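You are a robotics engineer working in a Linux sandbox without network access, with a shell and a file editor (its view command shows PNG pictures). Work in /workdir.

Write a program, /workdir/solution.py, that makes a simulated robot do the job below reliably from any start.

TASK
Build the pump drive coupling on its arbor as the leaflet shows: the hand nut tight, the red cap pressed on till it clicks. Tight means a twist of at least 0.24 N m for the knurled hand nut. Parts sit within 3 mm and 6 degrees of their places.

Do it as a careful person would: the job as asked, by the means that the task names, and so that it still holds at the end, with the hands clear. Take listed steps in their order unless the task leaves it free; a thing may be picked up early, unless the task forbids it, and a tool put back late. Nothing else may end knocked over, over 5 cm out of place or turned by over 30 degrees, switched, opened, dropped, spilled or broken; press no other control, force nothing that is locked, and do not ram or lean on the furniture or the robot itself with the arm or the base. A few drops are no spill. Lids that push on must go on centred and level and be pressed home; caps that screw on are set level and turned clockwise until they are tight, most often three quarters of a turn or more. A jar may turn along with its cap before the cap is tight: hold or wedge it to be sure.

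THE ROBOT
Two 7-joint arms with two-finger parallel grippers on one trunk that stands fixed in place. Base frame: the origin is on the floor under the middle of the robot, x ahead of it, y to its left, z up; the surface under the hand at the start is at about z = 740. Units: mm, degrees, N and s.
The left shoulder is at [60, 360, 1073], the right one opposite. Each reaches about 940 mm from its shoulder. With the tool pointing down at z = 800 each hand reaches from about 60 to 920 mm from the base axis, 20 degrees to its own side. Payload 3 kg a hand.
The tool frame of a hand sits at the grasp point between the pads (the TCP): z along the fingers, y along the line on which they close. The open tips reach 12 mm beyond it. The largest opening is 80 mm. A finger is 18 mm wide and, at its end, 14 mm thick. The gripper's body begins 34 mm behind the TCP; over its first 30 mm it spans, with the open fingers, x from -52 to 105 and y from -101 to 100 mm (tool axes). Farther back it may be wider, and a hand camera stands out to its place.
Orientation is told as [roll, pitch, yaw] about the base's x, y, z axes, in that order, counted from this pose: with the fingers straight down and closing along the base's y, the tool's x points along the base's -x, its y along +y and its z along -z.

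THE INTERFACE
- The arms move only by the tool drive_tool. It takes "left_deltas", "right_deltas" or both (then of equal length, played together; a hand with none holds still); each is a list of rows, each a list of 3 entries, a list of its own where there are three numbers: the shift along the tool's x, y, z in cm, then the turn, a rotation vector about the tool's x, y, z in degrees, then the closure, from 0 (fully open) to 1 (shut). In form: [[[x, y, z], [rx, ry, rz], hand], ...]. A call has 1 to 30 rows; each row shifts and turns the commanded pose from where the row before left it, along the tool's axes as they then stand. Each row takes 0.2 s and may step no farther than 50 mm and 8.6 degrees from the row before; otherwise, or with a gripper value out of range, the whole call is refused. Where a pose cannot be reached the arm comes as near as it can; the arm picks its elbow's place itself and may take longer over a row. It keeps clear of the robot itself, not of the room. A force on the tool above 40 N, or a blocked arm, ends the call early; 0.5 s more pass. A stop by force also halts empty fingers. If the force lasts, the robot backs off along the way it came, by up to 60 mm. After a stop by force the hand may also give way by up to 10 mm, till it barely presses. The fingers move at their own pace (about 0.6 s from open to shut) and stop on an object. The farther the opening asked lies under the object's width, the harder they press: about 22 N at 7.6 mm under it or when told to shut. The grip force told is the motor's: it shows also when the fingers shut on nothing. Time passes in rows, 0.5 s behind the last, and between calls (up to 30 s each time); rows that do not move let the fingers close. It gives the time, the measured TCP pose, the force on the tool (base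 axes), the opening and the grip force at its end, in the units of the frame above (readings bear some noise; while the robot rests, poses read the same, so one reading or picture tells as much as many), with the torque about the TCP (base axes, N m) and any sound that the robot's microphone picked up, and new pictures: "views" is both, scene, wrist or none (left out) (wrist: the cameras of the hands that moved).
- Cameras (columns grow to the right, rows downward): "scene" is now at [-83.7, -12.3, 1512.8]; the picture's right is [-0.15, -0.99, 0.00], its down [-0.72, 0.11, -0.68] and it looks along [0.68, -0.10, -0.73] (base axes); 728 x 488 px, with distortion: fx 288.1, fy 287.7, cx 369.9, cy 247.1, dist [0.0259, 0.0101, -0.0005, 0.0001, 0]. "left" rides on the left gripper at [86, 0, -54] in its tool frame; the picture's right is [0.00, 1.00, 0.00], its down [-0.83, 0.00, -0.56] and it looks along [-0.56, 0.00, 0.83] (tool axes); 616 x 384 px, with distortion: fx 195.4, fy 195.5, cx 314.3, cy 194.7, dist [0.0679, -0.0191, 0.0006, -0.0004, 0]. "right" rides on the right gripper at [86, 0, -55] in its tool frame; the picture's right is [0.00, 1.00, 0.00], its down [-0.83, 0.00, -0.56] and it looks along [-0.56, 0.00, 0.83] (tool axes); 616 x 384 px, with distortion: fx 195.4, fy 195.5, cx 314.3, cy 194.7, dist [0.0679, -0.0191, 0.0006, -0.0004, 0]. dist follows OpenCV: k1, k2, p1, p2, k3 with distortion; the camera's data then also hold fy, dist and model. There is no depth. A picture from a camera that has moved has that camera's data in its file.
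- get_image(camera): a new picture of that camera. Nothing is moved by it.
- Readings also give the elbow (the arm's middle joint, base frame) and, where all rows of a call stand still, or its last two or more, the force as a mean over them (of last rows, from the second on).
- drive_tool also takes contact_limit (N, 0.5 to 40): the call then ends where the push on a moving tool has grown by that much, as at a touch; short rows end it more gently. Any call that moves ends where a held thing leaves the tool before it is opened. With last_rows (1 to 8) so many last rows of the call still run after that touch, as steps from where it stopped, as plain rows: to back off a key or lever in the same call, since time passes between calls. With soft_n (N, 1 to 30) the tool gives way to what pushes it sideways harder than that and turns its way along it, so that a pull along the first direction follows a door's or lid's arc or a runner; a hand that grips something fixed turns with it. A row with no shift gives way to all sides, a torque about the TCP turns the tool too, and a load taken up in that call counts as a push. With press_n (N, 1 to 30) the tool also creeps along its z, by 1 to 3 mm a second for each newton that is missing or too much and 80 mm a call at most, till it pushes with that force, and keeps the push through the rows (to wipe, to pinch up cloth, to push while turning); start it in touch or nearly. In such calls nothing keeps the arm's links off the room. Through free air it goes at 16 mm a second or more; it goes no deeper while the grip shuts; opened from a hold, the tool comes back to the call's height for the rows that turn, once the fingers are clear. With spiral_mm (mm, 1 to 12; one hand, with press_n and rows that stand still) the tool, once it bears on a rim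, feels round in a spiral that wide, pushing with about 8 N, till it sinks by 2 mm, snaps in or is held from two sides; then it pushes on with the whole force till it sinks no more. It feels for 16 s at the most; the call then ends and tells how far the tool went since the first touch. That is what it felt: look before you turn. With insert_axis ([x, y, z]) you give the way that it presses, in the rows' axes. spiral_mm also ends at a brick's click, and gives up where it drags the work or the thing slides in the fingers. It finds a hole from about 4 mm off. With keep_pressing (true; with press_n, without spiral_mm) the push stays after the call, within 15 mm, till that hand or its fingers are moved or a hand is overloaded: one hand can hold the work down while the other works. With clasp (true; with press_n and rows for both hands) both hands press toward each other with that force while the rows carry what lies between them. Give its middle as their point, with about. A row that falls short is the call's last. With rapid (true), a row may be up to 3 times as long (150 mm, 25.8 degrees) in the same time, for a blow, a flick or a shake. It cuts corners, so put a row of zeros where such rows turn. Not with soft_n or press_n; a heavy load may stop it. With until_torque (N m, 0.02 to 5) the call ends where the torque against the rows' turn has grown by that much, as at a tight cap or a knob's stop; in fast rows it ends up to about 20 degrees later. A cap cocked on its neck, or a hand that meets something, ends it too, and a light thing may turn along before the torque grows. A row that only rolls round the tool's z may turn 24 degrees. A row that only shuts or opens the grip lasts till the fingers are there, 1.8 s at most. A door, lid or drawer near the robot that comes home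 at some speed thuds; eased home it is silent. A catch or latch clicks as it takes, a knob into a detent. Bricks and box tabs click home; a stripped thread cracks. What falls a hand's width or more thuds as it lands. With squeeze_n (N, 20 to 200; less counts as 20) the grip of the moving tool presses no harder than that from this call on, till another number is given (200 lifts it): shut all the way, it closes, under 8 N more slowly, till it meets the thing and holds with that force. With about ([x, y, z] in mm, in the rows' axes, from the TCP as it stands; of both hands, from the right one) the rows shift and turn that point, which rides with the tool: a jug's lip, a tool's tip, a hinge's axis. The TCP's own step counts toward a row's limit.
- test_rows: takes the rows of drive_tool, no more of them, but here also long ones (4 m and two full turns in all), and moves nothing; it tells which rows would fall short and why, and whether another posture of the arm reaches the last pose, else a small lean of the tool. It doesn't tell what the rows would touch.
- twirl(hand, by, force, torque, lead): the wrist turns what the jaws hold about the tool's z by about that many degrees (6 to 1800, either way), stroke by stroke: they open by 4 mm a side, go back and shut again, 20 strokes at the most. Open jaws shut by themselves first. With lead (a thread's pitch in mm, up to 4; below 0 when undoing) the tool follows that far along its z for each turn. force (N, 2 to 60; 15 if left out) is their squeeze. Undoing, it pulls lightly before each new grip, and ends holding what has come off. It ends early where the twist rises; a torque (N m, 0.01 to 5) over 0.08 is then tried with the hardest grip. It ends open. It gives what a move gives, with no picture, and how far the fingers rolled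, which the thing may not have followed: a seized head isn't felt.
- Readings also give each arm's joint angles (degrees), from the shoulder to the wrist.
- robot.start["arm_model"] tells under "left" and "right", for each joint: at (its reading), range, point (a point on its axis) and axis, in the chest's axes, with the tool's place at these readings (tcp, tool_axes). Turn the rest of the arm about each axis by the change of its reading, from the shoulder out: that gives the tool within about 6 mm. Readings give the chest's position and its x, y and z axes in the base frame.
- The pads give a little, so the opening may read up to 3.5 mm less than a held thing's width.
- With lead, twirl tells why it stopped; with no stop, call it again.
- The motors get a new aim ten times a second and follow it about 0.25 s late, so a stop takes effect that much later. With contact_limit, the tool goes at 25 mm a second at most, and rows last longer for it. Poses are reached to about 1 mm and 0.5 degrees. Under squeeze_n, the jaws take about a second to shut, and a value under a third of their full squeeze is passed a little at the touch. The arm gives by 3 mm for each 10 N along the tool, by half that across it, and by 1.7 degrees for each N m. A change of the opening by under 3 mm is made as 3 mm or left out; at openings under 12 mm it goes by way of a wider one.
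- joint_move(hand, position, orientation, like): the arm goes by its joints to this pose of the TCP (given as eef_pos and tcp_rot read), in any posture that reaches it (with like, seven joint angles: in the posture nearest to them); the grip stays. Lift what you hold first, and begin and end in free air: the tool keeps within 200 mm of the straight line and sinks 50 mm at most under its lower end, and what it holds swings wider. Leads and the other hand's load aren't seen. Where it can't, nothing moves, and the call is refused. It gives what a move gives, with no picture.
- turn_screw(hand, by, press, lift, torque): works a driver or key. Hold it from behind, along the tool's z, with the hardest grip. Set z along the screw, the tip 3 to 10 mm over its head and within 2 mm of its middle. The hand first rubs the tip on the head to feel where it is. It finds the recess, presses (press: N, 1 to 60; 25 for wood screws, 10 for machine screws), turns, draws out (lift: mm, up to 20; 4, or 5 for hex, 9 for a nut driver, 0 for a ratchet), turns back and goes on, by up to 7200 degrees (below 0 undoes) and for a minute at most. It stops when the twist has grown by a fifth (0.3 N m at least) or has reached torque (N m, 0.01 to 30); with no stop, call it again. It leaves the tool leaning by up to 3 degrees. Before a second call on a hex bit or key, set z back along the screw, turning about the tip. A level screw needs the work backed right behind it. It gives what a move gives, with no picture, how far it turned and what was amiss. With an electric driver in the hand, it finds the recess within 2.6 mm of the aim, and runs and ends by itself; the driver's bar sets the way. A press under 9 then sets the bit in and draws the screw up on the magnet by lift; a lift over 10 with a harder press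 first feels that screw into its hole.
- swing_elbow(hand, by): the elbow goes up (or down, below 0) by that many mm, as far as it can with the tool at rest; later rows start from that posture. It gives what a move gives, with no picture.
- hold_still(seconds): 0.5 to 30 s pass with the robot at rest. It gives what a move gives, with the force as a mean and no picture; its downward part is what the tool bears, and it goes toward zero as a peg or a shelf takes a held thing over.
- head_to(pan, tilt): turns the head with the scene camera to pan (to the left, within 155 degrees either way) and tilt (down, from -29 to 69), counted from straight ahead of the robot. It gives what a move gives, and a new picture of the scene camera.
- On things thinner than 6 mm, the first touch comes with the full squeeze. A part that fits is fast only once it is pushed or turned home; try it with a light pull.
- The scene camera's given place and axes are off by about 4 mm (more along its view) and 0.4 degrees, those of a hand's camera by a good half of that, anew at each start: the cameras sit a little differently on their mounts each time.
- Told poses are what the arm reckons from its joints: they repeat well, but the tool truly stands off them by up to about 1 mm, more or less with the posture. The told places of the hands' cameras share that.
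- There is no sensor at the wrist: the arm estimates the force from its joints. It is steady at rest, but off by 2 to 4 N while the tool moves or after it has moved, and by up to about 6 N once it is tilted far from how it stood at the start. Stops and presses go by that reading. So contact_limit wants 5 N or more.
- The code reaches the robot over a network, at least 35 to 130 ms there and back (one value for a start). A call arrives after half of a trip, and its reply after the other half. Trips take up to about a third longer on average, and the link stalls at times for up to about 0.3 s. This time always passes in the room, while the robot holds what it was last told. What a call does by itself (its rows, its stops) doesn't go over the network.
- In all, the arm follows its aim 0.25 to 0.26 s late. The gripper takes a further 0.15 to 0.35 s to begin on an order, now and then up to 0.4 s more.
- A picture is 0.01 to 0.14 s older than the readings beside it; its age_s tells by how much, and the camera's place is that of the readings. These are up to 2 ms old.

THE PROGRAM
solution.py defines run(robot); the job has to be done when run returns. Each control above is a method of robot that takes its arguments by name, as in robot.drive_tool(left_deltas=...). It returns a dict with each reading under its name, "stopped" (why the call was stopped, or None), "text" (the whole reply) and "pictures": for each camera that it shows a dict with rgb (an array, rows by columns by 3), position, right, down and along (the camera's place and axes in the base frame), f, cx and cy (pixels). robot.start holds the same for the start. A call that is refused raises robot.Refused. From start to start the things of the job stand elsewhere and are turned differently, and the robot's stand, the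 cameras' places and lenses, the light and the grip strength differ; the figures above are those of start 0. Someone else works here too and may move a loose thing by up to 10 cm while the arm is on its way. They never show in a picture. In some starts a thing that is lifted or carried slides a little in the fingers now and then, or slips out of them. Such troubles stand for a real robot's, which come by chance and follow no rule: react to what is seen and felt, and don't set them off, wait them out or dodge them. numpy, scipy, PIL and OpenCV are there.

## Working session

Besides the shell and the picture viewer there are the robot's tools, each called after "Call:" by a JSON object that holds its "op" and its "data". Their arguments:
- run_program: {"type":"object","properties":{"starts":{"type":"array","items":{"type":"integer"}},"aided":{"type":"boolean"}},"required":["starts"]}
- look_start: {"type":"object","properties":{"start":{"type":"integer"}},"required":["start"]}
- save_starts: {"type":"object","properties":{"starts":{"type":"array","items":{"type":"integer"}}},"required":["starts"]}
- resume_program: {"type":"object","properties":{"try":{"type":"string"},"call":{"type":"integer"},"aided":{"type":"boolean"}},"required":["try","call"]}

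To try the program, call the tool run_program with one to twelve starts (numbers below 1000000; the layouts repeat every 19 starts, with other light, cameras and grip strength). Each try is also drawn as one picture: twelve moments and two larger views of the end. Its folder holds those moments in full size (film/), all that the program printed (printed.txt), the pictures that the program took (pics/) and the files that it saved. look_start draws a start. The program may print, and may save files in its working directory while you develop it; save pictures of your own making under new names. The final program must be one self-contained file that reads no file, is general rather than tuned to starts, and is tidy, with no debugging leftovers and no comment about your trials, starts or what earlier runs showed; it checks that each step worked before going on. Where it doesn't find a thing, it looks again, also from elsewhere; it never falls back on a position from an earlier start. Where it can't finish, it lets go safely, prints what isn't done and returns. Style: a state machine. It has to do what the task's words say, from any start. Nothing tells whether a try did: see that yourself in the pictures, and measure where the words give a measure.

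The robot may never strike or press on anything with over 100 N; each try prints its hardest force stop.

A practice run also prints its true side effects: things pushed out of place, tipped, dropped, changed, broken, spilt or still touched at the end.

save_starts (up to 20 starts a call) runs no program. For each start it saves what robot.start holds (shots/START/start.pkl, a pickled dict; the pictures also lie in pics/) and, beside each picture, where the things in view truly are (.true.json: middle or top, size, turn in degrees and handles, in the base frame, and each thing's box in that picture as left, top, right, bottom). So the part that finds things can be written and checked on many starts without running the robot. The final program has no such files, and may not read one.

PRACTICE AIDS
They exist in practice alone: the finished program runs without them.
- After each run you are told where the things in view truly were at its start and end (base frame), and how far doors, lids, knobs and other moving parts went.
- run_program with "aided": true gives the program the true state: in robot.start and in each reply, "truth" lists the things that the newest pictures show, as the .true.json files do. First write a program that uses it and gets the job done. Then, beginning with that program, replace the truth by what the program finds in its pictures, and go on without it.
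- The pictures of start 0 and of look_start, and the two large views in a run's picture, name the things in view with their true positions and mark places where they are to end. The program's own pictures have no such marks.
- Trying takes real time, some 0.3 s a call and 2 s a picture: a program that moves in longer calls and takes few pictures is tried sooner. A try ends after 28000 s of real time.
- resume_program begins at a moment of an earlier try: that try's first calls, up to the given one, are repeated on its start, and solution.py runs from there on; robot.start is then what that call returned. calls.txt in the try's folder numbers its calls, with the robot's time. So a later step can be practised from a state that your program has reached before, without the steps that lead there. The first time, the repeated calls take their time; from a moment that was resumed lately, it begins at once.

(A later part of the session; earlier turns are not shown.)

```bash
cd /workdir; sed -n 1,420p solution.py
```

```text
"""Builds the pump drive coupling on its arbor."""

import collections
import functools
import heapq
import itertools

import cv2
import numpy as np
from scipy.spatial.transform import Rotation


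# ---------------------------------------------------------------- geometry

UP = np.array([0.0, 0.0, 1.0])
FINGERS_DOWN = np.diag([-1.0, 1.0, -1.0])


def turn(vector):
    """Rotation matrix of a rotation vector in degrees."""
    return Rotation.from_rotvec(np.asarray(vector, float), degrees=True).as_matrix()


def rotvec(matrix):
    return Rotation.from_matrix(matrix).as_rotvec(degrees=True)


def wrap(angle, period=360.0):
    return (angle + period / 2) % period - period / 2


def heading(vector):
    return float(np.degrees(np.arctan2(vector[1], vector[0])))


def flat(angle):
    """Level unit vector with this heading."""
    return np.array([np.cos(np.radians(angle)), np.sin(np.radians(angle)), 0.0])


def norm(vector):
    return float(np.linalg.norm(vector))


def attitude(yaw, tilt=0.0):
    """Tool axes for a yaw and a tilt about the closing line; a tilt above 0 raises the camera."""
    (x, y, _), (c, s, _) = flat(yaw), flat(tilt)
    return np.array([[-x * c, -y, -x * s], [-y * c, x, -y * s], [s, 0.0, -c]])


class Pose:
    """A frame: its origin p and its axes R."""

    def __init__(self, p, R=None):
        self.p = np.array(p, float)
        self.R = np.eye(3) if R is None else np.array(R, float)

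    def __mul__(self, other):
        return Pose(self.out(other.p), self.R @ other.R)

    def inverse(self):
        return Pose(-self.R.T @ self.p, self.R.T)

    def out(self, points):
        return np.asarray(points, float) @ self.R.T + self.p

    def into(self, points):
        return (np.asarray(points, float) - self.p) @ self.R

    def shifted(self, shift):
        return Pose(self.p + shift, self.R)

    def raised(self, height):
        return self.shifted(height * UP)

    def nudged(self, six):
        """Shifted and turned along its own axes."""
        return self * Pose(six[:3], turn(six[3:]))

    @property
    def yaw(self):
        return heading(self.R[:, 0])


def upright(x, y, z, yaw=0.0):
    return Pose([x, y, z], turn([0, 0, yaw]))


def outside(one, other):
    """The distance from a corner's inside, given those from its two faces."""
    return np.where((one > 0) & (other > 0), np.sqrt(one * one + other * other), np.maximum(one, other))


class Solid:
    """A cylinder (one size: its radius) or a box (two half sizes) that stands along z.

    A hole only adds its rim to what is seen. lean shears the solid along x as it rises.
    """

    def __init__(self, size, z0, z1, at=(0.0, 0.0), hole=False, foot=True, lean=0.0):
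        self.round = np.isscalar(size)
        self.half = np.array([size, size] if self.round else size, float)
        self.z0, self.z1, self.at = z0, z1, np.array(at, float)
        self.hole, self.foot, self.lean = hole, foot, np.array([lean, 0.0])

    def across(self, points):
        return points[..., :2] - self.at - self.lean * points[..., 2:]

    def spot(self, xy, z):
        return np.c_[xy + self.at + self.lean * z, np.full(len(xy), z)]

    def distance(self, points):
        """Distance of points from the solid, below 0 inside it."""
        z = points[..., 2]
        x, y = points[..., 0] - self.at[0] - self.lean[0] * z, points[..., 1] - self.at[1]
        if self.round:
            side = np.sqrt(x * x + y * y) - self.half[0]
        else:
            side = outside((np.abs(x) - self.half[0]) / np.hypot(1, self.lean[0]), np.abs(y) - self.half[1])
        return outside(side, np.maximum(self.z0 - z, z - self.z1))

    def blocks(self, points, eye, grow):
        """How far the sight from the eye to each point gets, as a share of the way, past the solid grown by so much."""
        xy, half = self.across(points), self.half + grow
        ray = np.c_[self.across(eye) - xy, eye[2] - points[:, 2]]
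        ray = np.where(np.abs(ray) < 1e-9, 1e-9, ray)
        a, b = (self.z0 - grow - points[:, 2]) / ray[:, 2], (self.z1 + grow - points[:, 2]) / ray[:, 2]
        enter, leave = np.maximum(np.minimum(a, b), 0), np.minimum(np.maximum(a, b), 1)
        if self.round:
            square = (ray[:, :2] ** 2).sum(1)
            middle = -(xy * ray[:, :2]).sum(1) / square
            root = np.sqrt(np.maximum(middle ** 2 - ((xy ** 2).sum(1) - half[0] ** 2) / square, 0))
            enter, leave = np.maximum(enter, middle - root), np.minimum(leave, middle + root)
        else:
            a, b = (-half - xy) / ray[:, :2], (half - xy) / ray[:, :2]
            enter, leave = np.maximum(enter, np.minimum(a, b).max(1)), np.minimum(leave, np.maximum(a, b).min(1))
        return np.where(enter < leave, 1 - leave, 1.0)

    def rim(self, step, grow=0.0):
        """Points round the solid's section, grown by so much, and the normals there."""
        half = np.maximum(self.half + grow, 0.01)
        if self.round:
            angle = np.linspace(0, 2 * np.pi, 4 * max(2, int(np.ceil(1.6 * half[0] / step))), endpoint=False)
            normal = np.c_[np.cos(angle), np.sin(angle)]
            return half[0] * normal, normal
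        rim, normal = [], []
        for face in np.array([[1, 0], [0, 1], [-1, 0], [0, -1]]):
            along = np.abs(face[::-1])
            shares = np.linspace(-1, 1, 1 + int(np.ceil(2 * (along @ half) / step)))
            rim.append(face * half + shares[:, None] * along * half)
            normal.append(np.tile(face, (len(shares), 1)))
        return np.vstack(rim), np.vstack(normal).astype(float)

    def skin(self, step, grow=0.0):
        """Points all over the surface of the solid, grown by so much."""
        low, high = self.z0 - grow, max(self.z1 + grow, self.z0 - grow)
        points = [self.spot(self.rim(step, grow)[0], z)
                  for z in np.linspace(low, high, 1 + int(np.ceil((high - low) / step)))]
        for inset in np.arange(step, self.half.min() + grow + step / 2, step):
            points += [self.spot(self.rim(step, grow - inset)[0], z) for z in (low, high)]
        return np.vstack(points)

    def outline(self, eye, step):
        """Points on the edges as seen from the eye, and the edges' directions there."""
        rim, normal = self.rim(step)
        away = self.across(eye)
        if not self.round:
            corners = np.array([[1, 1], [1, -1], [-1, 1], [-1, -1]]) * self.half
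            clear = (np.abs(rim) < self.half - 1).any(1)
            rim, normal = rim[clear], normal[clear]
        elif norm(away) > 1.3 * self.half[0]:
            side = np.arctan2(away[1], away[0]) + np.array([-1, 1]) * np.arccos(self.half[0] / norm(away))
            corners = self.half[0] * np.c_[np.cos(side), np.sin(side)]
        else:
            corners = np.zeros((0, 2))
        along = np.c_[-normal[:, 1], normal[:, 0], np.zeros(len(rim))]
        points = [self.spot(rim, z) for z in (self.z1, self.z0)[:1 + self.foot]]
        ways = [along] * len(points)
        if not self.hole:
            for z in np.arange(self.z0 + 2, self.z1 - 1.9, step):
                points.append(self.spot(corners, z))
                ways.append(np.tile(np.r_[self.lean, 1], (len(corners), 1)))
        return np.vstack(points), np.vstack(ways)


class Body:
    """Solids at a pose, and the room that a hand has to leave round them."""

    def __init__(self, solids, pose, margin=0.0):
        self.shape, self.pose, self.margin = solids, pose, margin
        self.solids = [solid for solid in solids if not solid.hole]
        corners = np.vstack([solid.spot(np.array([-solid.half, solid.half]), z)
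                             for solid in self.solids for z in (solid.z0, solid.z1)])
        self.middle, self.half = (corners.max(0) + corners.min(0)) / 2, np.ptp(corners, axis=0) / 2

    def distance(self, points):
        local = self.pose.into(points)
        return np.min([solid.distance(local) for solid in self.solids], axis=0)


def clearance(points, bodies, plenty=20.0):
    """The least room between the points and the bodies' margins, up to plenty."""
    room, (x, y, z) = plenty, points.T.copy()
    for body in bodies:
        middle, half = body.pose.out(body.middle), np.abs(body.pose.R) @ body.half + room + body.margin
        near = (np.abs(z - middle[2]) < half[2]) & (np.abs(x - middle[0]) < half[0]) & (np.abs(y - middle[1]) < half[1])
        if near.any():
            room = min(room, body.distance(points[near]).min() - body.margin)
        if room <= 0:
            break
    return room


def sight(points, eye, bodies, grow):
    """How far the sight from the eye to each point gets past the bodies, as a share of the way."""
    share = np.ones(len(points))
    for body in bodies:
        local, local_eye = body.pose.into(points), body.pose.into(eye)
        for solid in body.solids:
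            share = np.minimum(share, solid.blocks(local, local_eye, grow))
    return share


def hidden(points, eye, bodies, grow):
    return sight(points, eye, bodies, grow) < 1


def cheapest_first(options, *checks):
    """Yields (cost, option) pairs from the cheapest up. Each check adds to a cost, and runs only when it has to."""
    queue = [(cost, k, 0, option) for k, (cost, option) in enumerate(options) if cost < np.inf]
    heapq.heapify(queue)
    while queue:
        cost, k, done, option = heapq.heappop(queue)
        if done == len(checks):
            yield cost, option
            continue
        cost += checks[done](option)
        if cost < np.inf:
            heapq.heappush(queue, (cost, k, done + 1, option))


def grid(xs, ys, z):
    return np.stack(np.meshgrid(xs, ys, [z], indexing="ij"), -1).reshape(-1, 3).astype(float)


# ---------------------------------------------------------------- the kit and the hand (mm)

BENCH = 740.0
PIN_CIRCLE = 37.0
HOLE_ANGLES = (45, 135, 225, 315)
HOLES = [PIN_CIRCLE * flat(angle)[:2] for angle in HOLE_ANGLES]
ARBOR_TIP = 127.0


class Kind:
    """What a thing looks like and, for a part, how it is handled.

    period: the turn after which it looks the same (0: round).
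    leans: the angles of its axis at which it may come to rest; flips: both its ends are alike.
    grip: the width that the jaws meet; tips: how high above its foot the fingers may end, the best first.
    seat: the height of its foot when it is home; entry: that of the top of what it goes on or into.
    fall: how far it may slide down by itself after the jaws let go.
    """

    def __init__(self, name, paint, solids, period=0, leans=(0,), flips=False, grip=0.0, tips=(), seat=0.0,
                 entry=ARBOR_TIP, fall=0.0):
        self.name, self.paint, self.solids, self.period = name, paint, solids, period
        self.leans, self.flips = leans, flips
        self.grip, self.tips, self.seat, self.fall = grip, tips, seat, fall
        self.hover = entry - seat + 12
        base = solids[0]
        self.radius = norm(base.half) if not base.round else base.half[0]
        self.height = max(solid.z1 for solid in solids)
        inner = base.skin(min(self.radius / 3, 30), -min(2.0, (base.z1 - base.z0) / 2))
        inner = inner[inner[:, 2] < 45]
        for solid in solids[1:]:
            if solid.z1 >= base.z1 and (solid.hole or solid.z0 >= base.z1):
                inner = inner[solid.distance(inner * [1, 1, 0] + solid.z1 * UP) > 1]
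        self.inner = inner[np.random.default_rng(0).permutation(len(inner))[:32]]
        self.outer = base.spot(base.rim(self.radius / 2, 8)[0], 0.0)

    def middle(self, pose):
        return pose.out(self.height / 2 * UP)

    def reversed(self, pose):
        """The same place, taken up end for end."""
        return pose * Pose(self.height * UP, turn([180, 0, 0]))

    def depth(self, lean):
        """How far it reaches below its middle when its axis leans by so much."""
        return np.abs(flat(lean)) @ [self.height / 2, self.radius, 0]

    def resting(self, lean=0.0, yaw=0.0):
        """Its pose at rest on the origin."""
        axes = turn([0, 0, yaw]) @ turn([0, lean, 0])
        return Pose(self.depth(lean) * UP - self.height / 2 * axes[:, 2], axes)


ARBOR = Kind("arbor", "slate", [Solid((61.9, 79.9), 0, 9.6), Solid(29.8, 9.6, 23.2), Solid((10, 10), 23.2, 46.5),
                                Solid(7.75, 46.5, 88.2), Solid(5.8, 88.2, 126.2)], period=180)
RACK = Kind("pin rack", "grey", [Solid((20, 82), 0, 20)]
            + [Solid(6.5, 0, 20, (0, y), hole=True) for y in (-63, -21, 21, 63)], period=180)
STAND = Kind("washer stand", "grey", [Solid((20, 24), 0, 3), Solid((20, 8), 3, 12)], period=180)
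LEAFLET = Kind("leaflet", "grey", [Solid((2, 210), 0, 263, (2, 0), lean=0.53), Solid((95, 210), 0, 3, (98, 0)),
                                   Solid((2, 210), 0, 263, (191, 0), lean=-0.18)], period=360)

DRIVE_HUB = Kind("drive hub", "grey", [Solid(51.85, 0, 11.6), Solid(19.8, 11.6, 25.6, foot=False),
                                       Solid((10.6, 10.6), 0, 25.6, hole=True)]
                 + [Solid(6.5, 0, 11.6, at, hole=True) for at in HOLES],
                 period=90, grip=40, tips=(14,), seat=24, fall=2)
COLLAR = Kind("collar", "brass", [Solid(17.5, 0, 9.8), Solid(8.9, 0, 9.8, hole=True)],
              leans=(0, 90), flips=True, grip=35, tips=(2,), seat=50, fall=34)
PIN = Kind("pin", "edges", [Solid(5.9, 0, 43)],
           leans=(0, 90), flips=True, grip=12, tips=(15, 28), seat=26, entry=36, fall=2)
BUSH = Kind("bush", "orange", [Solid(11.7, 0, 33), Solid(6.4, 0, 33, hole=True)],
            leans=(0, 90), flips=True, grip=23, tips=(9, 18, 14), seat=36, entry=70, fall=8)
PUMP_HUB = Kind("pump hub", "blue", [Solid(51.8, 0, 11.6), Solid(19.9, 11.6, 31.4, foot=False),
                                     Solid(8.4, 0, 31.4, hole=True)]
                + [Solid(13.5, 0, 11.6, at, hole=True) for at in HOLES],
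                period=90, grip=40, tips=(14, 19), seat=60, fall=4)
WASHER = Kind("washer", "black", [Solid(15.8, 0, 3.6), Solid(6.4, 0, 3.6, hole=True)],
              grip=31, tips=(-2, 1.2), seat=92, fall=8)
NUT = Kind("nut", "brass", [Solid(16.9, 4, 15.8), Solid(10.9, 0, 4), Solid(5.95, 0, 15.8, hole=True)],
           leans=(0, 90, 180), grip=35, tips=(4,), seat=106.5, fall=2)
CAP = Kind("cap", "red", [Solid(8.2, 0, 13.3), Solid(5.8, 0, 11, hole=True)],
           leans=(0, 90, 180), grip=16, tips=(2,), seat=116)

ORDER = [DRIVE_HUB, COLLAR] + 4 * [PIN] + 4 * [BUSH] + [PUMP_HUB, WASHER, NUT, CAP]


def fingers(width):
    """The two fingers at this opening, in the tool's frame."""
    solids = []
    for side in (-1, 1):
        solids.append(Solid((9, 7), -10, 12, (0, side * (width / 2 + 7))))
        solids.append(Solid((11, 12), -40, -10, (0, side * (width / 2 + 15))))
    return solids


PALM = [Solid((23, 102), -126, -34)]


# ---------------------------------------------------------------- pictures and edge fitting

def ramp(values, zero, one):
    return np.clip((values - zero) / (one - zero), 0, 1)


class View:
    """A hand camera's picture. mount holds the camera's corrections, white the bench's colour in it."""

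    def __init__(self, picture, hand, width, mount=np.zeros(6), white=None):
        self.rgb = picture["rgb"].astype(np.float32)
        self.smooth = cv2.GaussianBlur(self.rgb, (0, 0), 0.6)
        axes = np.array([picture["right"], picture["down"], picture["along"]], float).T
        self.told = Pose(picture["position"], Rotation.from_matrix(axes).as_matrix())
        self.focal = np.array([picture["f"], picture.get("fy", picture["f"])])
        self.centre = np.array([picture["cx"], picture["cy"]])
        self.dist = np.array(picture.get("dist", np.zeros(5)), float)
        self.size = np.array(self.rgb.shape[1::-1])
        self.hand = hand
        self.blockers = [Body(fingers(width + 1) + PALM, hand)]
        self.correct(mount)
        self.white = self.bench_colour() if white is None else white
        self.paints = {}

    def correct(self, mount):
        self.camera = self.told.nudged(mount)
        self.eye = self.camera.p

    def project(self, points, camera=None):
        local = (camera or self.camera).into(points)
        xy = np.clip(local[..., :2] / np.maximum(local[..., 2:], 1.0), -1.75, 1.75)
        x, y = xy[..., 0], xy[..., 1]
        k1, k2, p1, p2, k3 = self.dist
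        r2 = x * x + y * y
        gain = 1 + r2 * (k1 + r2 * (k2 + r2 * k3))
        bent = np.stack([x * gain + 2 * p1 * x * y + p2 * (r2 + 2 * x * x),
                         y * gain + p1 * (r2 + 2 * y * y) + 2 * p2 * x * y], -1)
        return np.where(r2[..., None] < 3.0, bent * self.focal + self.centre, -50.0)

    def inside(self, pixels, border=6):
        return ((pixels >= border) & (pixels < self.size - 1 - border)).all(-1)

    def sees(self, points, bodies=()):
        return self.inside(self.project(points)) & ~hidden(points, self.eye, self.blockers + list(bodies), 1.5)

    def sample(self, image, pixels):
        shape = pixels.shape[:-1]
        flat_pixels = pixels.reshape(-1, 2).astype(np.float32)
        padded = np.vstack([flat_pixels, np.zeros((1024 - len(flat_pixels) % 1024, 2), np.float32)])
        values = cv2.remap(image, padded.reshape(-1, 1024, 2), None, cv2.INTER_LINEAR, borderMode=cv2.BORDER_REPLICATE)
        return values.reshape(-1, *image.shape[2:])[:len(flat_pixels)].reshape(*shape, *image.shape[2:])

    def bench_colour(self):
        spots = grid(np.arange(380, 800, 15), np.arange(-480, 480, 15), BENCH)
        return np.median(self.sample(self.smooth, self.project(spots[self.sees(spots)])), axis=0)

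    def slopes(self):
        """The products xx, xy and yy of the picture's gradients."""
        x, y = (cv2.Sobel(np.log(self.smooth + 20), cv2.CV_32F, *order) / 4 for order in ((1, 0), (0, 1)))
        return cv2.GaussianBlur(np.dstack([(x * x).sum(2), (x * y).sum(2), (y * y).sum(2)]), (0, 0), 0.8)

    def paint(self, name):
        """How well each pixel, taken against the bench's colour, passes for this paint."""
        if name not in self.paints:
            red, green, blue = cv2.split(np.log((self.smooth + 4) / (self.white + 4)).astype(np.float32))
            warm, cool = red - green, blue - green
            tint = cv2.GaussianBlur(cool - warm, (0, 0), 1.0)
            dent = cv2.morphologyEx(green, cv2.MORPH_BLACKHAT, np.ones((27, 27), np.uint8))
            pit = cv2.morphologyEx(red, cv2.MORPH_BLACKHAT, np.ones((11, 11), np.uint8))
            neutral = ramp(np.maximum(np.abs(warm), np.abs(cool)), 0.3, 0.2)
            self.paints = {
                "orange": ramp(warm, 0.3, 0.55) * ramp(cool, -0.15, -0.35),
                "red": ramp(warm, 0.4, 0.7) * ramp(cool, -0.35, -0.2),
                "dark red": ramp(pit, 0.2, 0.4) * cv2.erode(ramp(warm, 0.4, 0.7), np.ones((5, 5))),
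                "brass": ramp(cool, -0.12, -0.3) * ramp(warm, 0.5, 0.3),
                "blue": ramp(tint, 0.45, 0.8),
                "grey": ramp(tint, 0.05, 0.12) * ramp(tint, 0.45, 0.35),
```

```bash
cd /workdir; sed -n 420,900p solution.py
```

```text
                "grey": ramp(tint, 0.05, 0.12) * ramp(tint, 0.45, 0.35),
                "slate": ramp(tint, 0.12, 0.22) * ramp(tint, 0.55, 0.4) * ramp(green, 0.1, -0.1),
                "black": neutral * np.maximum(ramp(green, -0.5, -0.9), ramp(dent, 0.25, 0.6)),
                "edges": ramp(np.sqrt(cv2.dilate(self.slopes[..., ::2].sum(2), np.ones((13, 13)))), 0.04, 0.12)}
        return self.paints[name]

    def depths(self, bodies):
        """How far each pixel's sight gets past the hand and the bodies; 0 on the picture's border."""
        coarse = self.size // 4
        pixels = grid(4 * np.arange(coarse[0]) + 1.5, 4 * np.arange(coarse[1]) + 1.5, 0)[:, None, :2].copy()
        lens = np.array([[self.focal[0], 0, self.centre[0]], [0, self.focal[1], self.centre[1]], [0, 0, 1]])
        rays = np.c_[cv2.undistortPoints(pixels, lens, self.dist)[:, 0], np.ones(len(pixels))] @ self.camera.R.T
        ends = self.eye + 1000 * rays / np.linalg.norm(rays, axis=1, keepdims=True)
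        depth = 1000 * sight(ends, self.eye, self.blockers + list(bodies), 1.5).reshape(coarse).T
        depth = cv2.resize(depth.astype(np.float32), tuple(self.size), interpolation=cv2.INTER_NEAREST)
        depth[[0, -1]], depth[:, [0, -1]] = 0, 0
        return depth

    def edge_points(self, solids, pose, bodies=(), spacing=3.0):
        """The model's edge points that are in view (model frame), their pixels and their normals."""
        eye = pose.into(self.eye)
        step = max(1.2, spacing * norm(eye) / self.focal[0])
        points, ways = map(np.vstack, zip(*[solid.outline(eye, step) for solid in solids]))
        keep = ~hidden(points, eye, [Body(solids, Pose(np.zeros(3)))], -0.15) & self.sees(pose.out(points), bodies)
        points, ways = points[keep], ways[keep]
        pixels = self.project(pose.out(points))
        along = self.project(pose.out(points + 0.5 * ways)) - pixels
        along /= np.linalg.norm(along, axis=1, keepdims=True) + 1e-9
        return points, pixels, np.c_[-along[:, 1], along[:, 0]]

    def find_edges(self, pixels, normals, reach):
        """Offset along each normal to the likeliest edge within reach, and that edge's contrast."""
        offsets = np.arange(-np.ceil(reach) - 1, np.ceil(reach) + 1.1, 0.5)
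        tangents = np.c_[normals[:, 1], -normals[:, 0]]
        spots = (pixels[:, None, None] + offsets[None, :, None, None] * normals[:, None, None]
                 + np.array([-1.0, 0.0, 1.0])[None, None, :, None] * tangents[:, None, None])
        profile = self.sample(self.smooth, spots).mean(2)
        slope = np.linalg.norm(profile[:, 2:] - profile[:, :-2], axis=-1)
        slope /= 20 + profile.mean((1, 2))[:, None]
        peak = (slope[:, 1:-1] >= slope[:, 2:]) & (slope[:, 1:-1] > slope[:, :-2])
        rank = peak * np.sqrt(slope[:, 1:-1]) * np.exp(-0.7 * (offsets[2:-2] / reach) ** 2)
        best, rows = rank.argmax(1), np.arange(len(pixels))
        before, at, after = slope[rows, best], slope[rows, best + 1], slope[rows, best + 2]
        fraction = np.clip(0.5 * (after - before) / np.maximum(2 * at - before - after, 1e-6), -0.5, 0.5)
        return offsets[2:-2][best] + 0.5 * fraction, at * peak[rows, best]


class Fit:
    """A fitted pose, the share of the model's edges that the pictures bear out, and their number."""

    def __init__(self, pose, support=0.0, count=0, mount=None):
        self.pose = Pose(pose.p, Rotation.from_matrix(pose.R).as_matrix())
        self.support, self.count, self.mount = support, count, mount

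    @property
    def merit(self):
        """What decides between two readings of the same thing."""
        return self.count * (self.support - 0.4)


def fit_model(views, solids, pose, slack, bodies=(), reaches=(5, 3, 2, 1.5, 1.5), frame=None, mount_slack=None):
    """Moves a model till its edges lie on those of the views.

    slack tells how far it may be off along and about its own axes or those of frame (0: not at all).
    With mount_slack, the corrections of the views' camera are fitted as well.
    """
    slack = np.r_[slack, np.zeros(6) if mount_slack is None else mount_slack].astype(float)
    free = np.flatnonzero(slack)
    values = np.zeros(12)
    support, count = 0.0, 0
    frame = frame or pose

    def moved(trial):
        return frame.nudged(trial[:6]) * frame.inverse() * pose

    def pixels_at(view, points, trial):
        camera = None if mount_slack is None else view.told.nudged(trial[6:])
        return view.project(moved(trial).out(points), camera)

    for reach in reaches:
        slopes, gaps, contrasts = [], [], []
        for view in views:
            if mount_slack is not None:
                view.correct(values[6:])
            points, pixels, normals = view.edge_points(solids, moved(values), bodies)
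            if len(points):
                gap, contrast = view.find_edges(pixels, normals, reach)
                slopes.append(np.stack([((pixels_at(view, points, values + 0.05 * np.eye(12)[k]) - pixels)
                                         * normals).sum(1) / 0.05 for k in free], 1))
                gaps.append(gap)
                contrasts.append(contrast)
        if sum(map(len, gaps)) < 8:
            return Fit(pose)
        slope, gap, contrast = np.vstack(slopes), np.concatenate(gaps), np.concatenate(contrasts)
        trust = np.clip((contrast - 0.02) / 0.10, 0, 1)
        change = np.zeros(len(free))
        for width in (reach, 0.6 * reach, 0.4 * reach, 0.3 * reach):
            weight = trust / (1 + ((gap - slope @ change) / width) ** 2) ** 2
            change = np.linalg.solve((slope.T * weight) @ slope + np.diag(slack[free] ** -2),
                                     (slope.T * weight) @ gap - values[free] / slack[free] ** 2)
        values[free] += change
        support = float(np.mean(ramp(contrast, 0.02, 0.08) * (np.abs(gap - slope @ change) < 0.9)))
        count = len(gap)
    if mount_slack is not None:
        for view in views:
            view.correct(values[6:])
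    return Fit(moved(values), support, count, values[6:])


# ---------------------------------------------------------------- finding things

class PaintMap:
    """Tells for points in space how much of a paint the views show there."""

    def __init__(self, views, paint, bodies=()):
        self.views, self.bodies = views, bodies
        self.layers = [np.dstack([view.paint(paint), view.depths(bodies)]).astype(np.float32) for view in views]

    def share(self, points):
        total, weights = np.zeros(len(points)), 0.02
        for view, layer in zip(self.views, self.layers):
            paint, depth = view.sample(layer, view.project(points)).T
            distance = np.linalg.norm(points - view.eye, axis=1)
            weight = (distance < depth + 4) * (300 / np.maximum(distance, 300)) ** 2
            total, weights = total + weight * paint, weights + weight
        return total / weights

    def cover(self, kind, places, axes):
        """Those of the places at which the kind's shape covers its paint, and how well it does."""
        total = np.zeros(len(places))
        for done, point in enumerate(kind.inner @ axes.T, 1):
            total += self.share(places + point)
            keep = total > 0.3 * done - 0.6 * (done > 2) - 0.2 * (kind.period > 0)
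            places, total = places[keep], total[keep]
            if not len(places):
                return places, total
        spill = np.mean([self.share(places + point) for point in kind.outer @ axes.T], axis=0)
        return places, total / len(kind.inner) - 0.7 * spill

    def match(self, kind, pose):
        return np.sqrt(self.share(pose.out(kind.inner)).mean())


class CapMap(PaintMap):
    """The same for the cap, whose dark mouth tells from close by which way round it is."""

    def match(self, kind, pose):
        middle, body, wrong = kind.middle(pose), pose.out(kind.solids[0].skin(2, -1.5)), 0
        for view in self.views:
            way = view.eye - middle
            if norm(way) < 240 and view.sees(middle[None], self.bodies)[0]:
                facing = -pose.R[:, 2] @ way / norm(way)
                dark = view.sample(view.paint("dark red"), view.project(body)).max() > 0.5
                wrong += facing < 0.05 if dark else facing > 0.45
        return super().match(kind, pose) * 0.65 ** wrong


class RodMap(PaintMap):
    """The same for a bright rod, which mirrors what is round it and shows only by its edges."""

    def __init__(self, views, paint, bodies=()):
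        super().__init__(views, paint, bodies)
        self.slopes = []
        for view, layer in zip(views, self.layers):
            strange = np.ones(layer.shape[:2], np.float32)
            for body in bodies:
                if body.half.max() < 200:
                    columns, rows = np.round(view.edge_points(body.shape, body.pose)[1]).astype(int).T
                    strange[rows, columns] = 0
            self.slopes.append(view.slopes * cv2.erode(strange, np.ones((5, 5)))[..., None])

    def cover(self, kind, places, axes):
        axis, total = kind.height * axes[:, 2], np.zeros((len(places), 2))
        busy = self.share(places + axis / 2) > 0.5
        for view, layer, slopes in zip(self.views, self.layers, self.slopes):
            seen = np.flatnonzero(busy & view.inside(view.project(places + axis / 2)))
            if len(seen):
                total[seen] += self.edges(view, layer, slopes, places[seen], axis, kind.radius)
        return places, total[:, 0] / (total[:, 1] + 0.25)

    @staticmethod
    def edges(view, layer, slopes, feet, axis, radius):
        """How plain the sides and ends of rods are in one view, times that view's weight, and the weight."""
        def plainness(pixels, x, y):
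            xx, xy, yy = np.moveaxis(view.sample(slopes, pixels), -1, 0)
            across = np.clip(xx * x * x + 2 * xy * x * y + yy * y * y, 0, xx + yy)
            return ramp(np.sqrt(across) - np.sqrt(xx + yy - across), 0.01, 0.1)

        ray = feet + axis / 2 - view.eye
        distance, side = np.linalg.norm(ray, axis=1), np.cross(axis, ray)
        weight = np.linalg.norm(side, axis=1) / (distance * norm(axis)) * (250 / np.maximum(distance, 250)) ** 2
        side *= radius / (np.linalg.norm(side, axis=1, keepdims=True) + 1e-9)
        sides = 1.0
        for line in (feet - side, feet + side):
            start, way = view.project(line), view.project(line + axis) - view.project(line)
            pixels = start + np.array([0.15, 0.4, 0.65, 0.9])[:, None, None] * way
            x, y = way.T / (np.linalg.norm(way, axis=1) + 1e-9)
            sides = sides * plainness(pixels, -y, x).mean(0)
            weight = weight * (distance < view.sample(layer, pixels)[..., 1] + 10).mean(0)
        far = np.cross(side, axis / norm(axis)) * np.sign(ray @ axis)[:, None]
        ends = 0.6 * plainness(view.project(feet + axis + far), x, y) + 0.4 * plainness(view.project(feet - far), x, y)
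        return np.c_[weight * np.cbrt(sides * (ends + 0.05)), weight]

    def match(self, kind, pose):
        near = pose.p + grid([-2, 0, 2], [-2, 0, 2], 0)
        return float(ramp(self.cover(kind, near, pose.R)[1].max(), 0.2, 0.5))


def likely_places(paint_map, kind, spots, rests, count):
    """The poses, out of all rests at all spots, that suit the kind best."""
    found = []
    for rest in rests:
        places, scores = paint_map.cover(kind, spots + rest.p, rest.R)
        found += [(scores[k], Pose(places[k], rest.R)) for k in np.argsort(-scores)[:1000] if scores[k] > 0.15]
    best = []
    for _, pose in sorted(found, key=lambda two: -two[0]):
        if all(norm(kind.middle(pose) - kind.middle(other)) > max(10, 0.6 * kind.radius) for other in best):
            best.append(pose)
            if len(best) == count:
                break
    return best


def lean_of(pose):
    """The angle of a thing's axis, to the nearest right angle."""
    return 90 * int(round(np.degrees(np.arccos(np.clip(pose.R[2, 2], -1, 1))) / 90))


def spun(kind, pose, angle):
    """A thing's pose, turned on the bench about its middle."""
    return upright(*kind.middle(pose), angle) * pose.shifted(-kind.middle(pose))


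def fit_at_rest(views, kind, pose, bodies=(), shift=5.0, **options):
    """Fits a thing that can only shift and turn on what it rests on."""
    slack = [shift, shift, 0.3, 0, 0, 6.0 * (kind.period > 0 or lean_of(pose) == 90)]
    return fit_model(views, kind.solids, pose, slack, bodies, frame=Pose(kind.middle(pose)), **options)


def examine(views, kind, pose, bodies=()):
    """Fits a thing near this pose in the four views that show it best, each by itself."""
    counts = [len(np.unique(view.edge_points(kind.solids[:1 + 9 * (kind.period > 0)], pose, bodies)[1] // 4, axis=0))
              for view in views]
    chosen = [views[k] for k in np.argsort(counts)[::-1][:4] if counts[k] >= max(7, 0.55 * max(counts))]
    if not chosen:
        return Fit(pose)
    if kind.period:
        nudges = [[0, 0, 0, 0, 0, yaw] for yaw in range(-40, 50, 10)] if kind.period == 90 else \
                 [[x, y, 0, 0, 0, 0] for x in (-8, 0, 8) for y in (-42, -8, 0, 8, 42)]
        trials = [fit_at_rest(chosen[:1], kind, pose.nudged(nudge), bodies) for nudge in nudges]
        pose = max(trials, key=lambda fit: fit.support).pose
    fits = [fit_at_rest([view], kind, pose, bodies) for view in chosen]
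    weights = np.array([fit.support ** 2 * fit.count + 1e-6 for fit in fits])
    changes = [np.r_[pose.into(fit.pose.p), rotvec(pose.R.T @ fit.pose.R)] for fit in fits]
    return Fit(pose.nudged(np.average(changes, axis=0, weights=weights)),
               np.average([fit.support for fit in fits], weights=[fit.count + 1 for fit in fits]),
               sum(fit.count for fit in fits))


def fit_propped(views, kind, pose, bodies):
    """Fits a thing near this pose that leans on one of the bodies."""
    floor = kind.middle(pose)[2] - kind.depth(lean_of(pose))

    def grounded(near, axes):
        middle = np.r_[kind.middle(near)[:2], floor + kind.depth(np.degrees(np.arccos(axes[2, 2].clip(-1, 1))))]
        return Pose(middle - kind.height / 2 * axes[:, 2], axes)

    starts = [grounded(pose, turn(angle * flat(bearing)) @ pose.R)
              for bearing in range(0, 360, 60) for angle in (12, 28)]
    fits = [fit_model(views, kind.solids, start, [4, 4, 4, 8, 8, 8], bodies, (7, 5, 4, 3, 2, 1.5),
                      Pose(kind.middle(start))) for start in starts]
    best = max(fits, key=lambda fit: fit.count * (fit.support - 0.2)).pose
    fit = examine(views, kind, grounded(best, best.R), bodies)
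    skin = fit.pose.out(kind.solids[0].skin(3))
    touches = any(body.distance(skin).min() < 3 for body in bodies)
    return Fit(fit.pose, 0.9 * fit.support * touches, fit.count)


def free_spots(area, step, bodies, climb=False):
    """Spots in an area (x0, x1, y0, y1) that the bodies leave free; with climb also those on top of them."""
    spots = grid(np.arange(area[0], area[1], step), np.arange(area[2], area[3], step), BENCH)
    for body, solid in [(body, solid) for body in bodies for solid in body.solids if climb and not lean_of(body.pose)]:
        tops = body.pose.into(spots) * [1, 1, 0] + solid.z1 * UP
        under = solid.distance(tops) <= 0
        spots[under, 2] = np.maximum(spots[under, 2], body.pose.p[2] + solid.z1)
    for body in bodies:
        spots = spots[body.distance(spots + 6 * UP) > 2 + body.margin]
    return spots


def find(views, kind, spots, rests, bodies=(), tries=3, propped=False):
    """Fits of this kind, the best first. rests: lists of poses on the origin, one for each lean."""
    paint_map = {PIN: RodMap, CAP: CapMap}.get(kind, PaintMap)(views, kind.paint, bodies)
    poses = [pose for alike in rests for pose in likely_places(paint_map, kind, spots, alike, tries)]
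    yaws = range(36, 360, 36) if kind is CAP else [] if kind.flips else [180]
    poses += [spun(kind, pose, yaw) for pose in poses if lean_of(pose) == 90 for yaw in yaws]
    fits = [examine(views, kind, pose, bodies) for pose in poses]
    if propped and max((fit.support for fit in fits), default=1) < 0.7:
        fits += [fit_propped(views, kind, fit.pose, bodies) for fit in sorted(fits, key=lambda fit: -fit.support)[:3]]
    for fit in fits:
        covered = hidden(kind.middle(fit.pose)[None], fit.pose.p + 1000 * UP, bodies, 0)[0]
        fit.support *= 0 if covered else paint_map.match(kind, fit.pose)

    def same(one, other):
        overlap = Body(kind.solids, other).distance(one.out(kind.inner)).min() < 0
        return overlap or lean_of(one) == lean_of(other) and norm(one.p - other.p) < 16

    apart = []
    for fit in sorted(fits, key=lambda fit: -fit.merit):
        if fit.support > 0.2 and not any(same(fit.pose, other.pose) for other in apart):
            apart.append(fit)
    return sorted(apart, key=lambda fit: -fit.support)


def turned(kind, yaws, lean=0):
    return [kind.resting(lean, yaw) for yaw in yaws]


def find_in_hand(view, kind, held, bodies):
    """Fits a held part, which may have slid or swung in the fingers; the fit's pose is in the tool's frame."""
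    frame = upright(*view.hand.p, heading(view.hand.R[:, 1]) - 90)

    def trial(x, z, swing):
        start = frame.nudged([x, 0, z, 0, swing, 0]) * frame.inverse() * view.hand * held
        slack = [1.5, 1, 3, 0, 2 if swing else 0.5, 0]
        fit = fit_model([view], kind.solids, start, slack, bodies, (6, 4, 2, 1.5), frame)
        fit.support *= (1 - 0.02 * abs(x) - 0.003 * (abs(z) + abs(swing))) * min(1, fit.count / 15)
        return fit

    fits = [trial(x, z, 0) for x in (0, -5, 5) for z in range(4, -25, -4)]
    if max(fit.support for fit in fits) < 0.6:
        fits += [trial(x, z, side * swing) for x in (0, -6, 6) for z in (0, -6, -12, -18)
                 for side in (-1, 1) for swing in (5, 10, 16, 24, 32, 42)]
    best = max(fits, key=lambda fit: fit.support)
    return Fit(view.hand.inverse() * best.pose, best.support, best.count)


def fit_stand(views, washer):
    """The pose of the stand under the washer."""
    views = sorted(views, key=lambda view: norm(view.eye - washer.pose.p))[:4]
    fits = [fit_at_rest(views, STAND, upright(*washer.pose.p[:2], BENCH, yaw), [washer], 1.5, reaches=(3, 2, 1.5))
            for yaw in range(0, 180, 10)]
    return max(fits, key=lambda fit: fit.support).pose


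def find_walls(views, middle, bodies):
    """The walls behind and beside the bench: where its colour ends, going out from the middle."""
    paint_map = PaintMap(views, "grey", bodies)
    walls = []
    for bearing, width in ((0, 550), (90, 220), (-90, 220)):
        frame = upright(*middle[:2], BENCH, bearing)
        ranges = np.arange(250, 900, 5)
        grey = np.array([np.percentile(paint_map.share(frame.out(grid([far], np.arange(-width, width, 10), 0))), 65)
                         for far in ranges])
        rise = [grey[k:k + 10].mean() - grey[k - 10:k].mean() for k in range(10, len(ranges) - 10)]
        if max(rise) > 0.3:
            walls.append(Body([Solid((500, 2000), -100, 1500, (500 + ranges[10 + np.argmax(rise)], 0))], frame, 12))
    return walls


# ---------------------------------------------------------------- the arms

UPPER_ARM, FOREARM = 327.0, 393.0


class Aim:
    """A tool pose as place, yaw and tilt. The yaw counts whole turns, so it tells the wrist's way."""

    def __init__(self, p, yaw, tilt=0.0):
        self.p, self.yaw, self.tilt = np.array(p, float), float(yaw), float(tilt)

    @property
    def pose(self):
        return Pose(self.p, attitude(self.yaw, self.tilt))

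    def shifted(self, shift):
        return Aim(self.p + shift, self.yaw, self.tilt)

    def raised(self, height):
        return self.shifted(height * UP)

    def at_height(self, z):
        return self.raised(z - self.p[2])

    def toward(self, other, share):
        return Aim(self.p + share * (other.p - self.p), self.yaw + share * (other.yaw - self.yaw),
                   self.tilt + share * (other.tilt - self.tilt))


class Arm:
    """One arm: keeps track of its commanded pose and turns aims into rows."""

    def __init__(self, robot, name):
        self.robot, self.name = robot, name
        self.side = 1 if name == "left" else -1
        self.shoulder = np.array([60.0, 360.0 * self.side, 1073.0])
        self.mount, self.white, self.arbor = np.zeros(6), None, None
        self.closure, self.sounds = 0.0, ""
        self.home = Aim([600, 370 * self.side, 1280], 0)
        self.model = robot.start["arm_model"][name]
        self.chest = Pose(robot.start["chest position"], np.transpose(robot.start["chest axes"]))
        self.aim = Aim(np.zeros(3), 0.0)
        self.read(robot.start)
        self.adopt(self.pose)

    def read(self, reply):
        self.pose = Pose(reply[self.name + "_eef_pos"],
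                         Rotation.from_euler("xyz", reply[self.name + "_tcp_rot"], degrees=True).as_matrix()
                         @ FINGERS_DOWN)
        self.force = np.array(reply[self.name + "_ft_force"], float)
        self.torque = np.array(reply[self.name + "_ft_torque"], float)
        self.width = float(reply[self.name + "_width"])
        self.squeeze = float(reply[self.name + "_finger_force"])
        self.joints = np.array(reply[self.name + "_joint angles"], float)
        self.sounds += str(reply.get("heard") or "")
        return reply

    def adopt(self, pose):
        """Takes this as the commanded pose."""
        self.command = pose
        yaw = self.aim.yaw + wrap(heading(pose.R[:, 1]) - 90 - self.aim.yaw)
        tilt = np.degrees(np.arctan2(-pose.R[:, 2] @ flat(yaw), -pose.R[2, 2]))
        self.aim = Aim(pose.p, yaw, tilt)
        self.doubt = 1.0

    def plan_rows(self, aims, step):
        poses, start = [], self.aim
        for aim in aims:
            swing = np.hypot(aim.yaw - start.yaw, aim.tilt - start.tilt)
            count = int(np.ceil(max(norm(aim.p - start.p) / step, swing / 7.4, 1e-6 * (aim is aims[-1]))))
            shares = np.arange(1, count + 1) / count
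            if step > 20 and norm(aim.p - start.p) > 20:
                shares = np.r_[0.4 / count, shares[:-1], 1 - 0.3 / count, 1]
            poses += [start.toward(aim, share) for share in shares]
            start = aim
        return poses

    def row(self, start, end):
        return [(start.into(end.p) / 10).tolist(), rotvec(start.R.T @ end.R).tolist(), float(self.closure)]

    def drive(self, rows, **options):
        return self.read(self.robot.drive_tool(**{self.name + "_deltas": rows}, **options))

    def still(self, count):
        return [self.row(self.command, self.command)] * count

    def move(self, *aims, step=44.0, rest=0, free=True, **options):
        """Goes through the aims; gives the reason why it didn't get there, or None. free: nothing pushes the hand."""
        askew = rotvec(self.command.R.T @ self.aim.pose.R)
        if norm(askew) > 1:
            count = int(norm(askew) // 8) + 1
            self.drive([[[0.0, 0.0, 0.0], (askew / count).tolist(), float(self.closure)]] * count)
            self.command = Pose(self.command.p, self.aim.pose.R)
        waypoints = self.plan_rows(aims, step) + [aims[-1]] * rest
        for first in range(0, len(waypoints), 30):
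            batch = waypoints[first:first + 30]
            poses = [self.command] + [aim.pose for aim in batch]
            stopped = self.drive([self.row(a, b) for a, b in zip(poses, poses[1:])], **options)["stopped"]
            if not stopped and self.distance(batch[-1]) > 9:
                stopped = "the arm fell short"
            if stopped:
                self.aim = min(batch, key=self.distance)
                self.adopt(Pose(self.pose.p, self.aim.pose.R) if "row's line" in stopped else self.pose)
                return stopped
            self.doubt += 0.01 + (0.0006 * norm(poses[-1].p - poses[0].p)) ** 2
            self.aim, self.command = batch[-1], poses[-1]
        if free:
            self.doubt += self.distance(self.aim) > 4
            gain = self.doubt / (self.doubt + 0.12)
            self.doubt *= 1 - gain
            self.command = Pose(self.command.p + gain * (self.pose.p - self.command.p),
                                turn(0.6 * gain * rotvec(self.pose.R @ self.command.R.T)) @ self.command.R)
        return None

    def distance(self, aim):
        """How far the hand is from an aim, in mm and degrees together."""
        return norm(aim.p - self.pose.p) + norm(rotvec(aim.pose.R.T @ self.pose.R))

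    def reaches(self, aims):
        """Asks the robot whether the arm can follow these aims."""
        steps, start = [], self.aim
```

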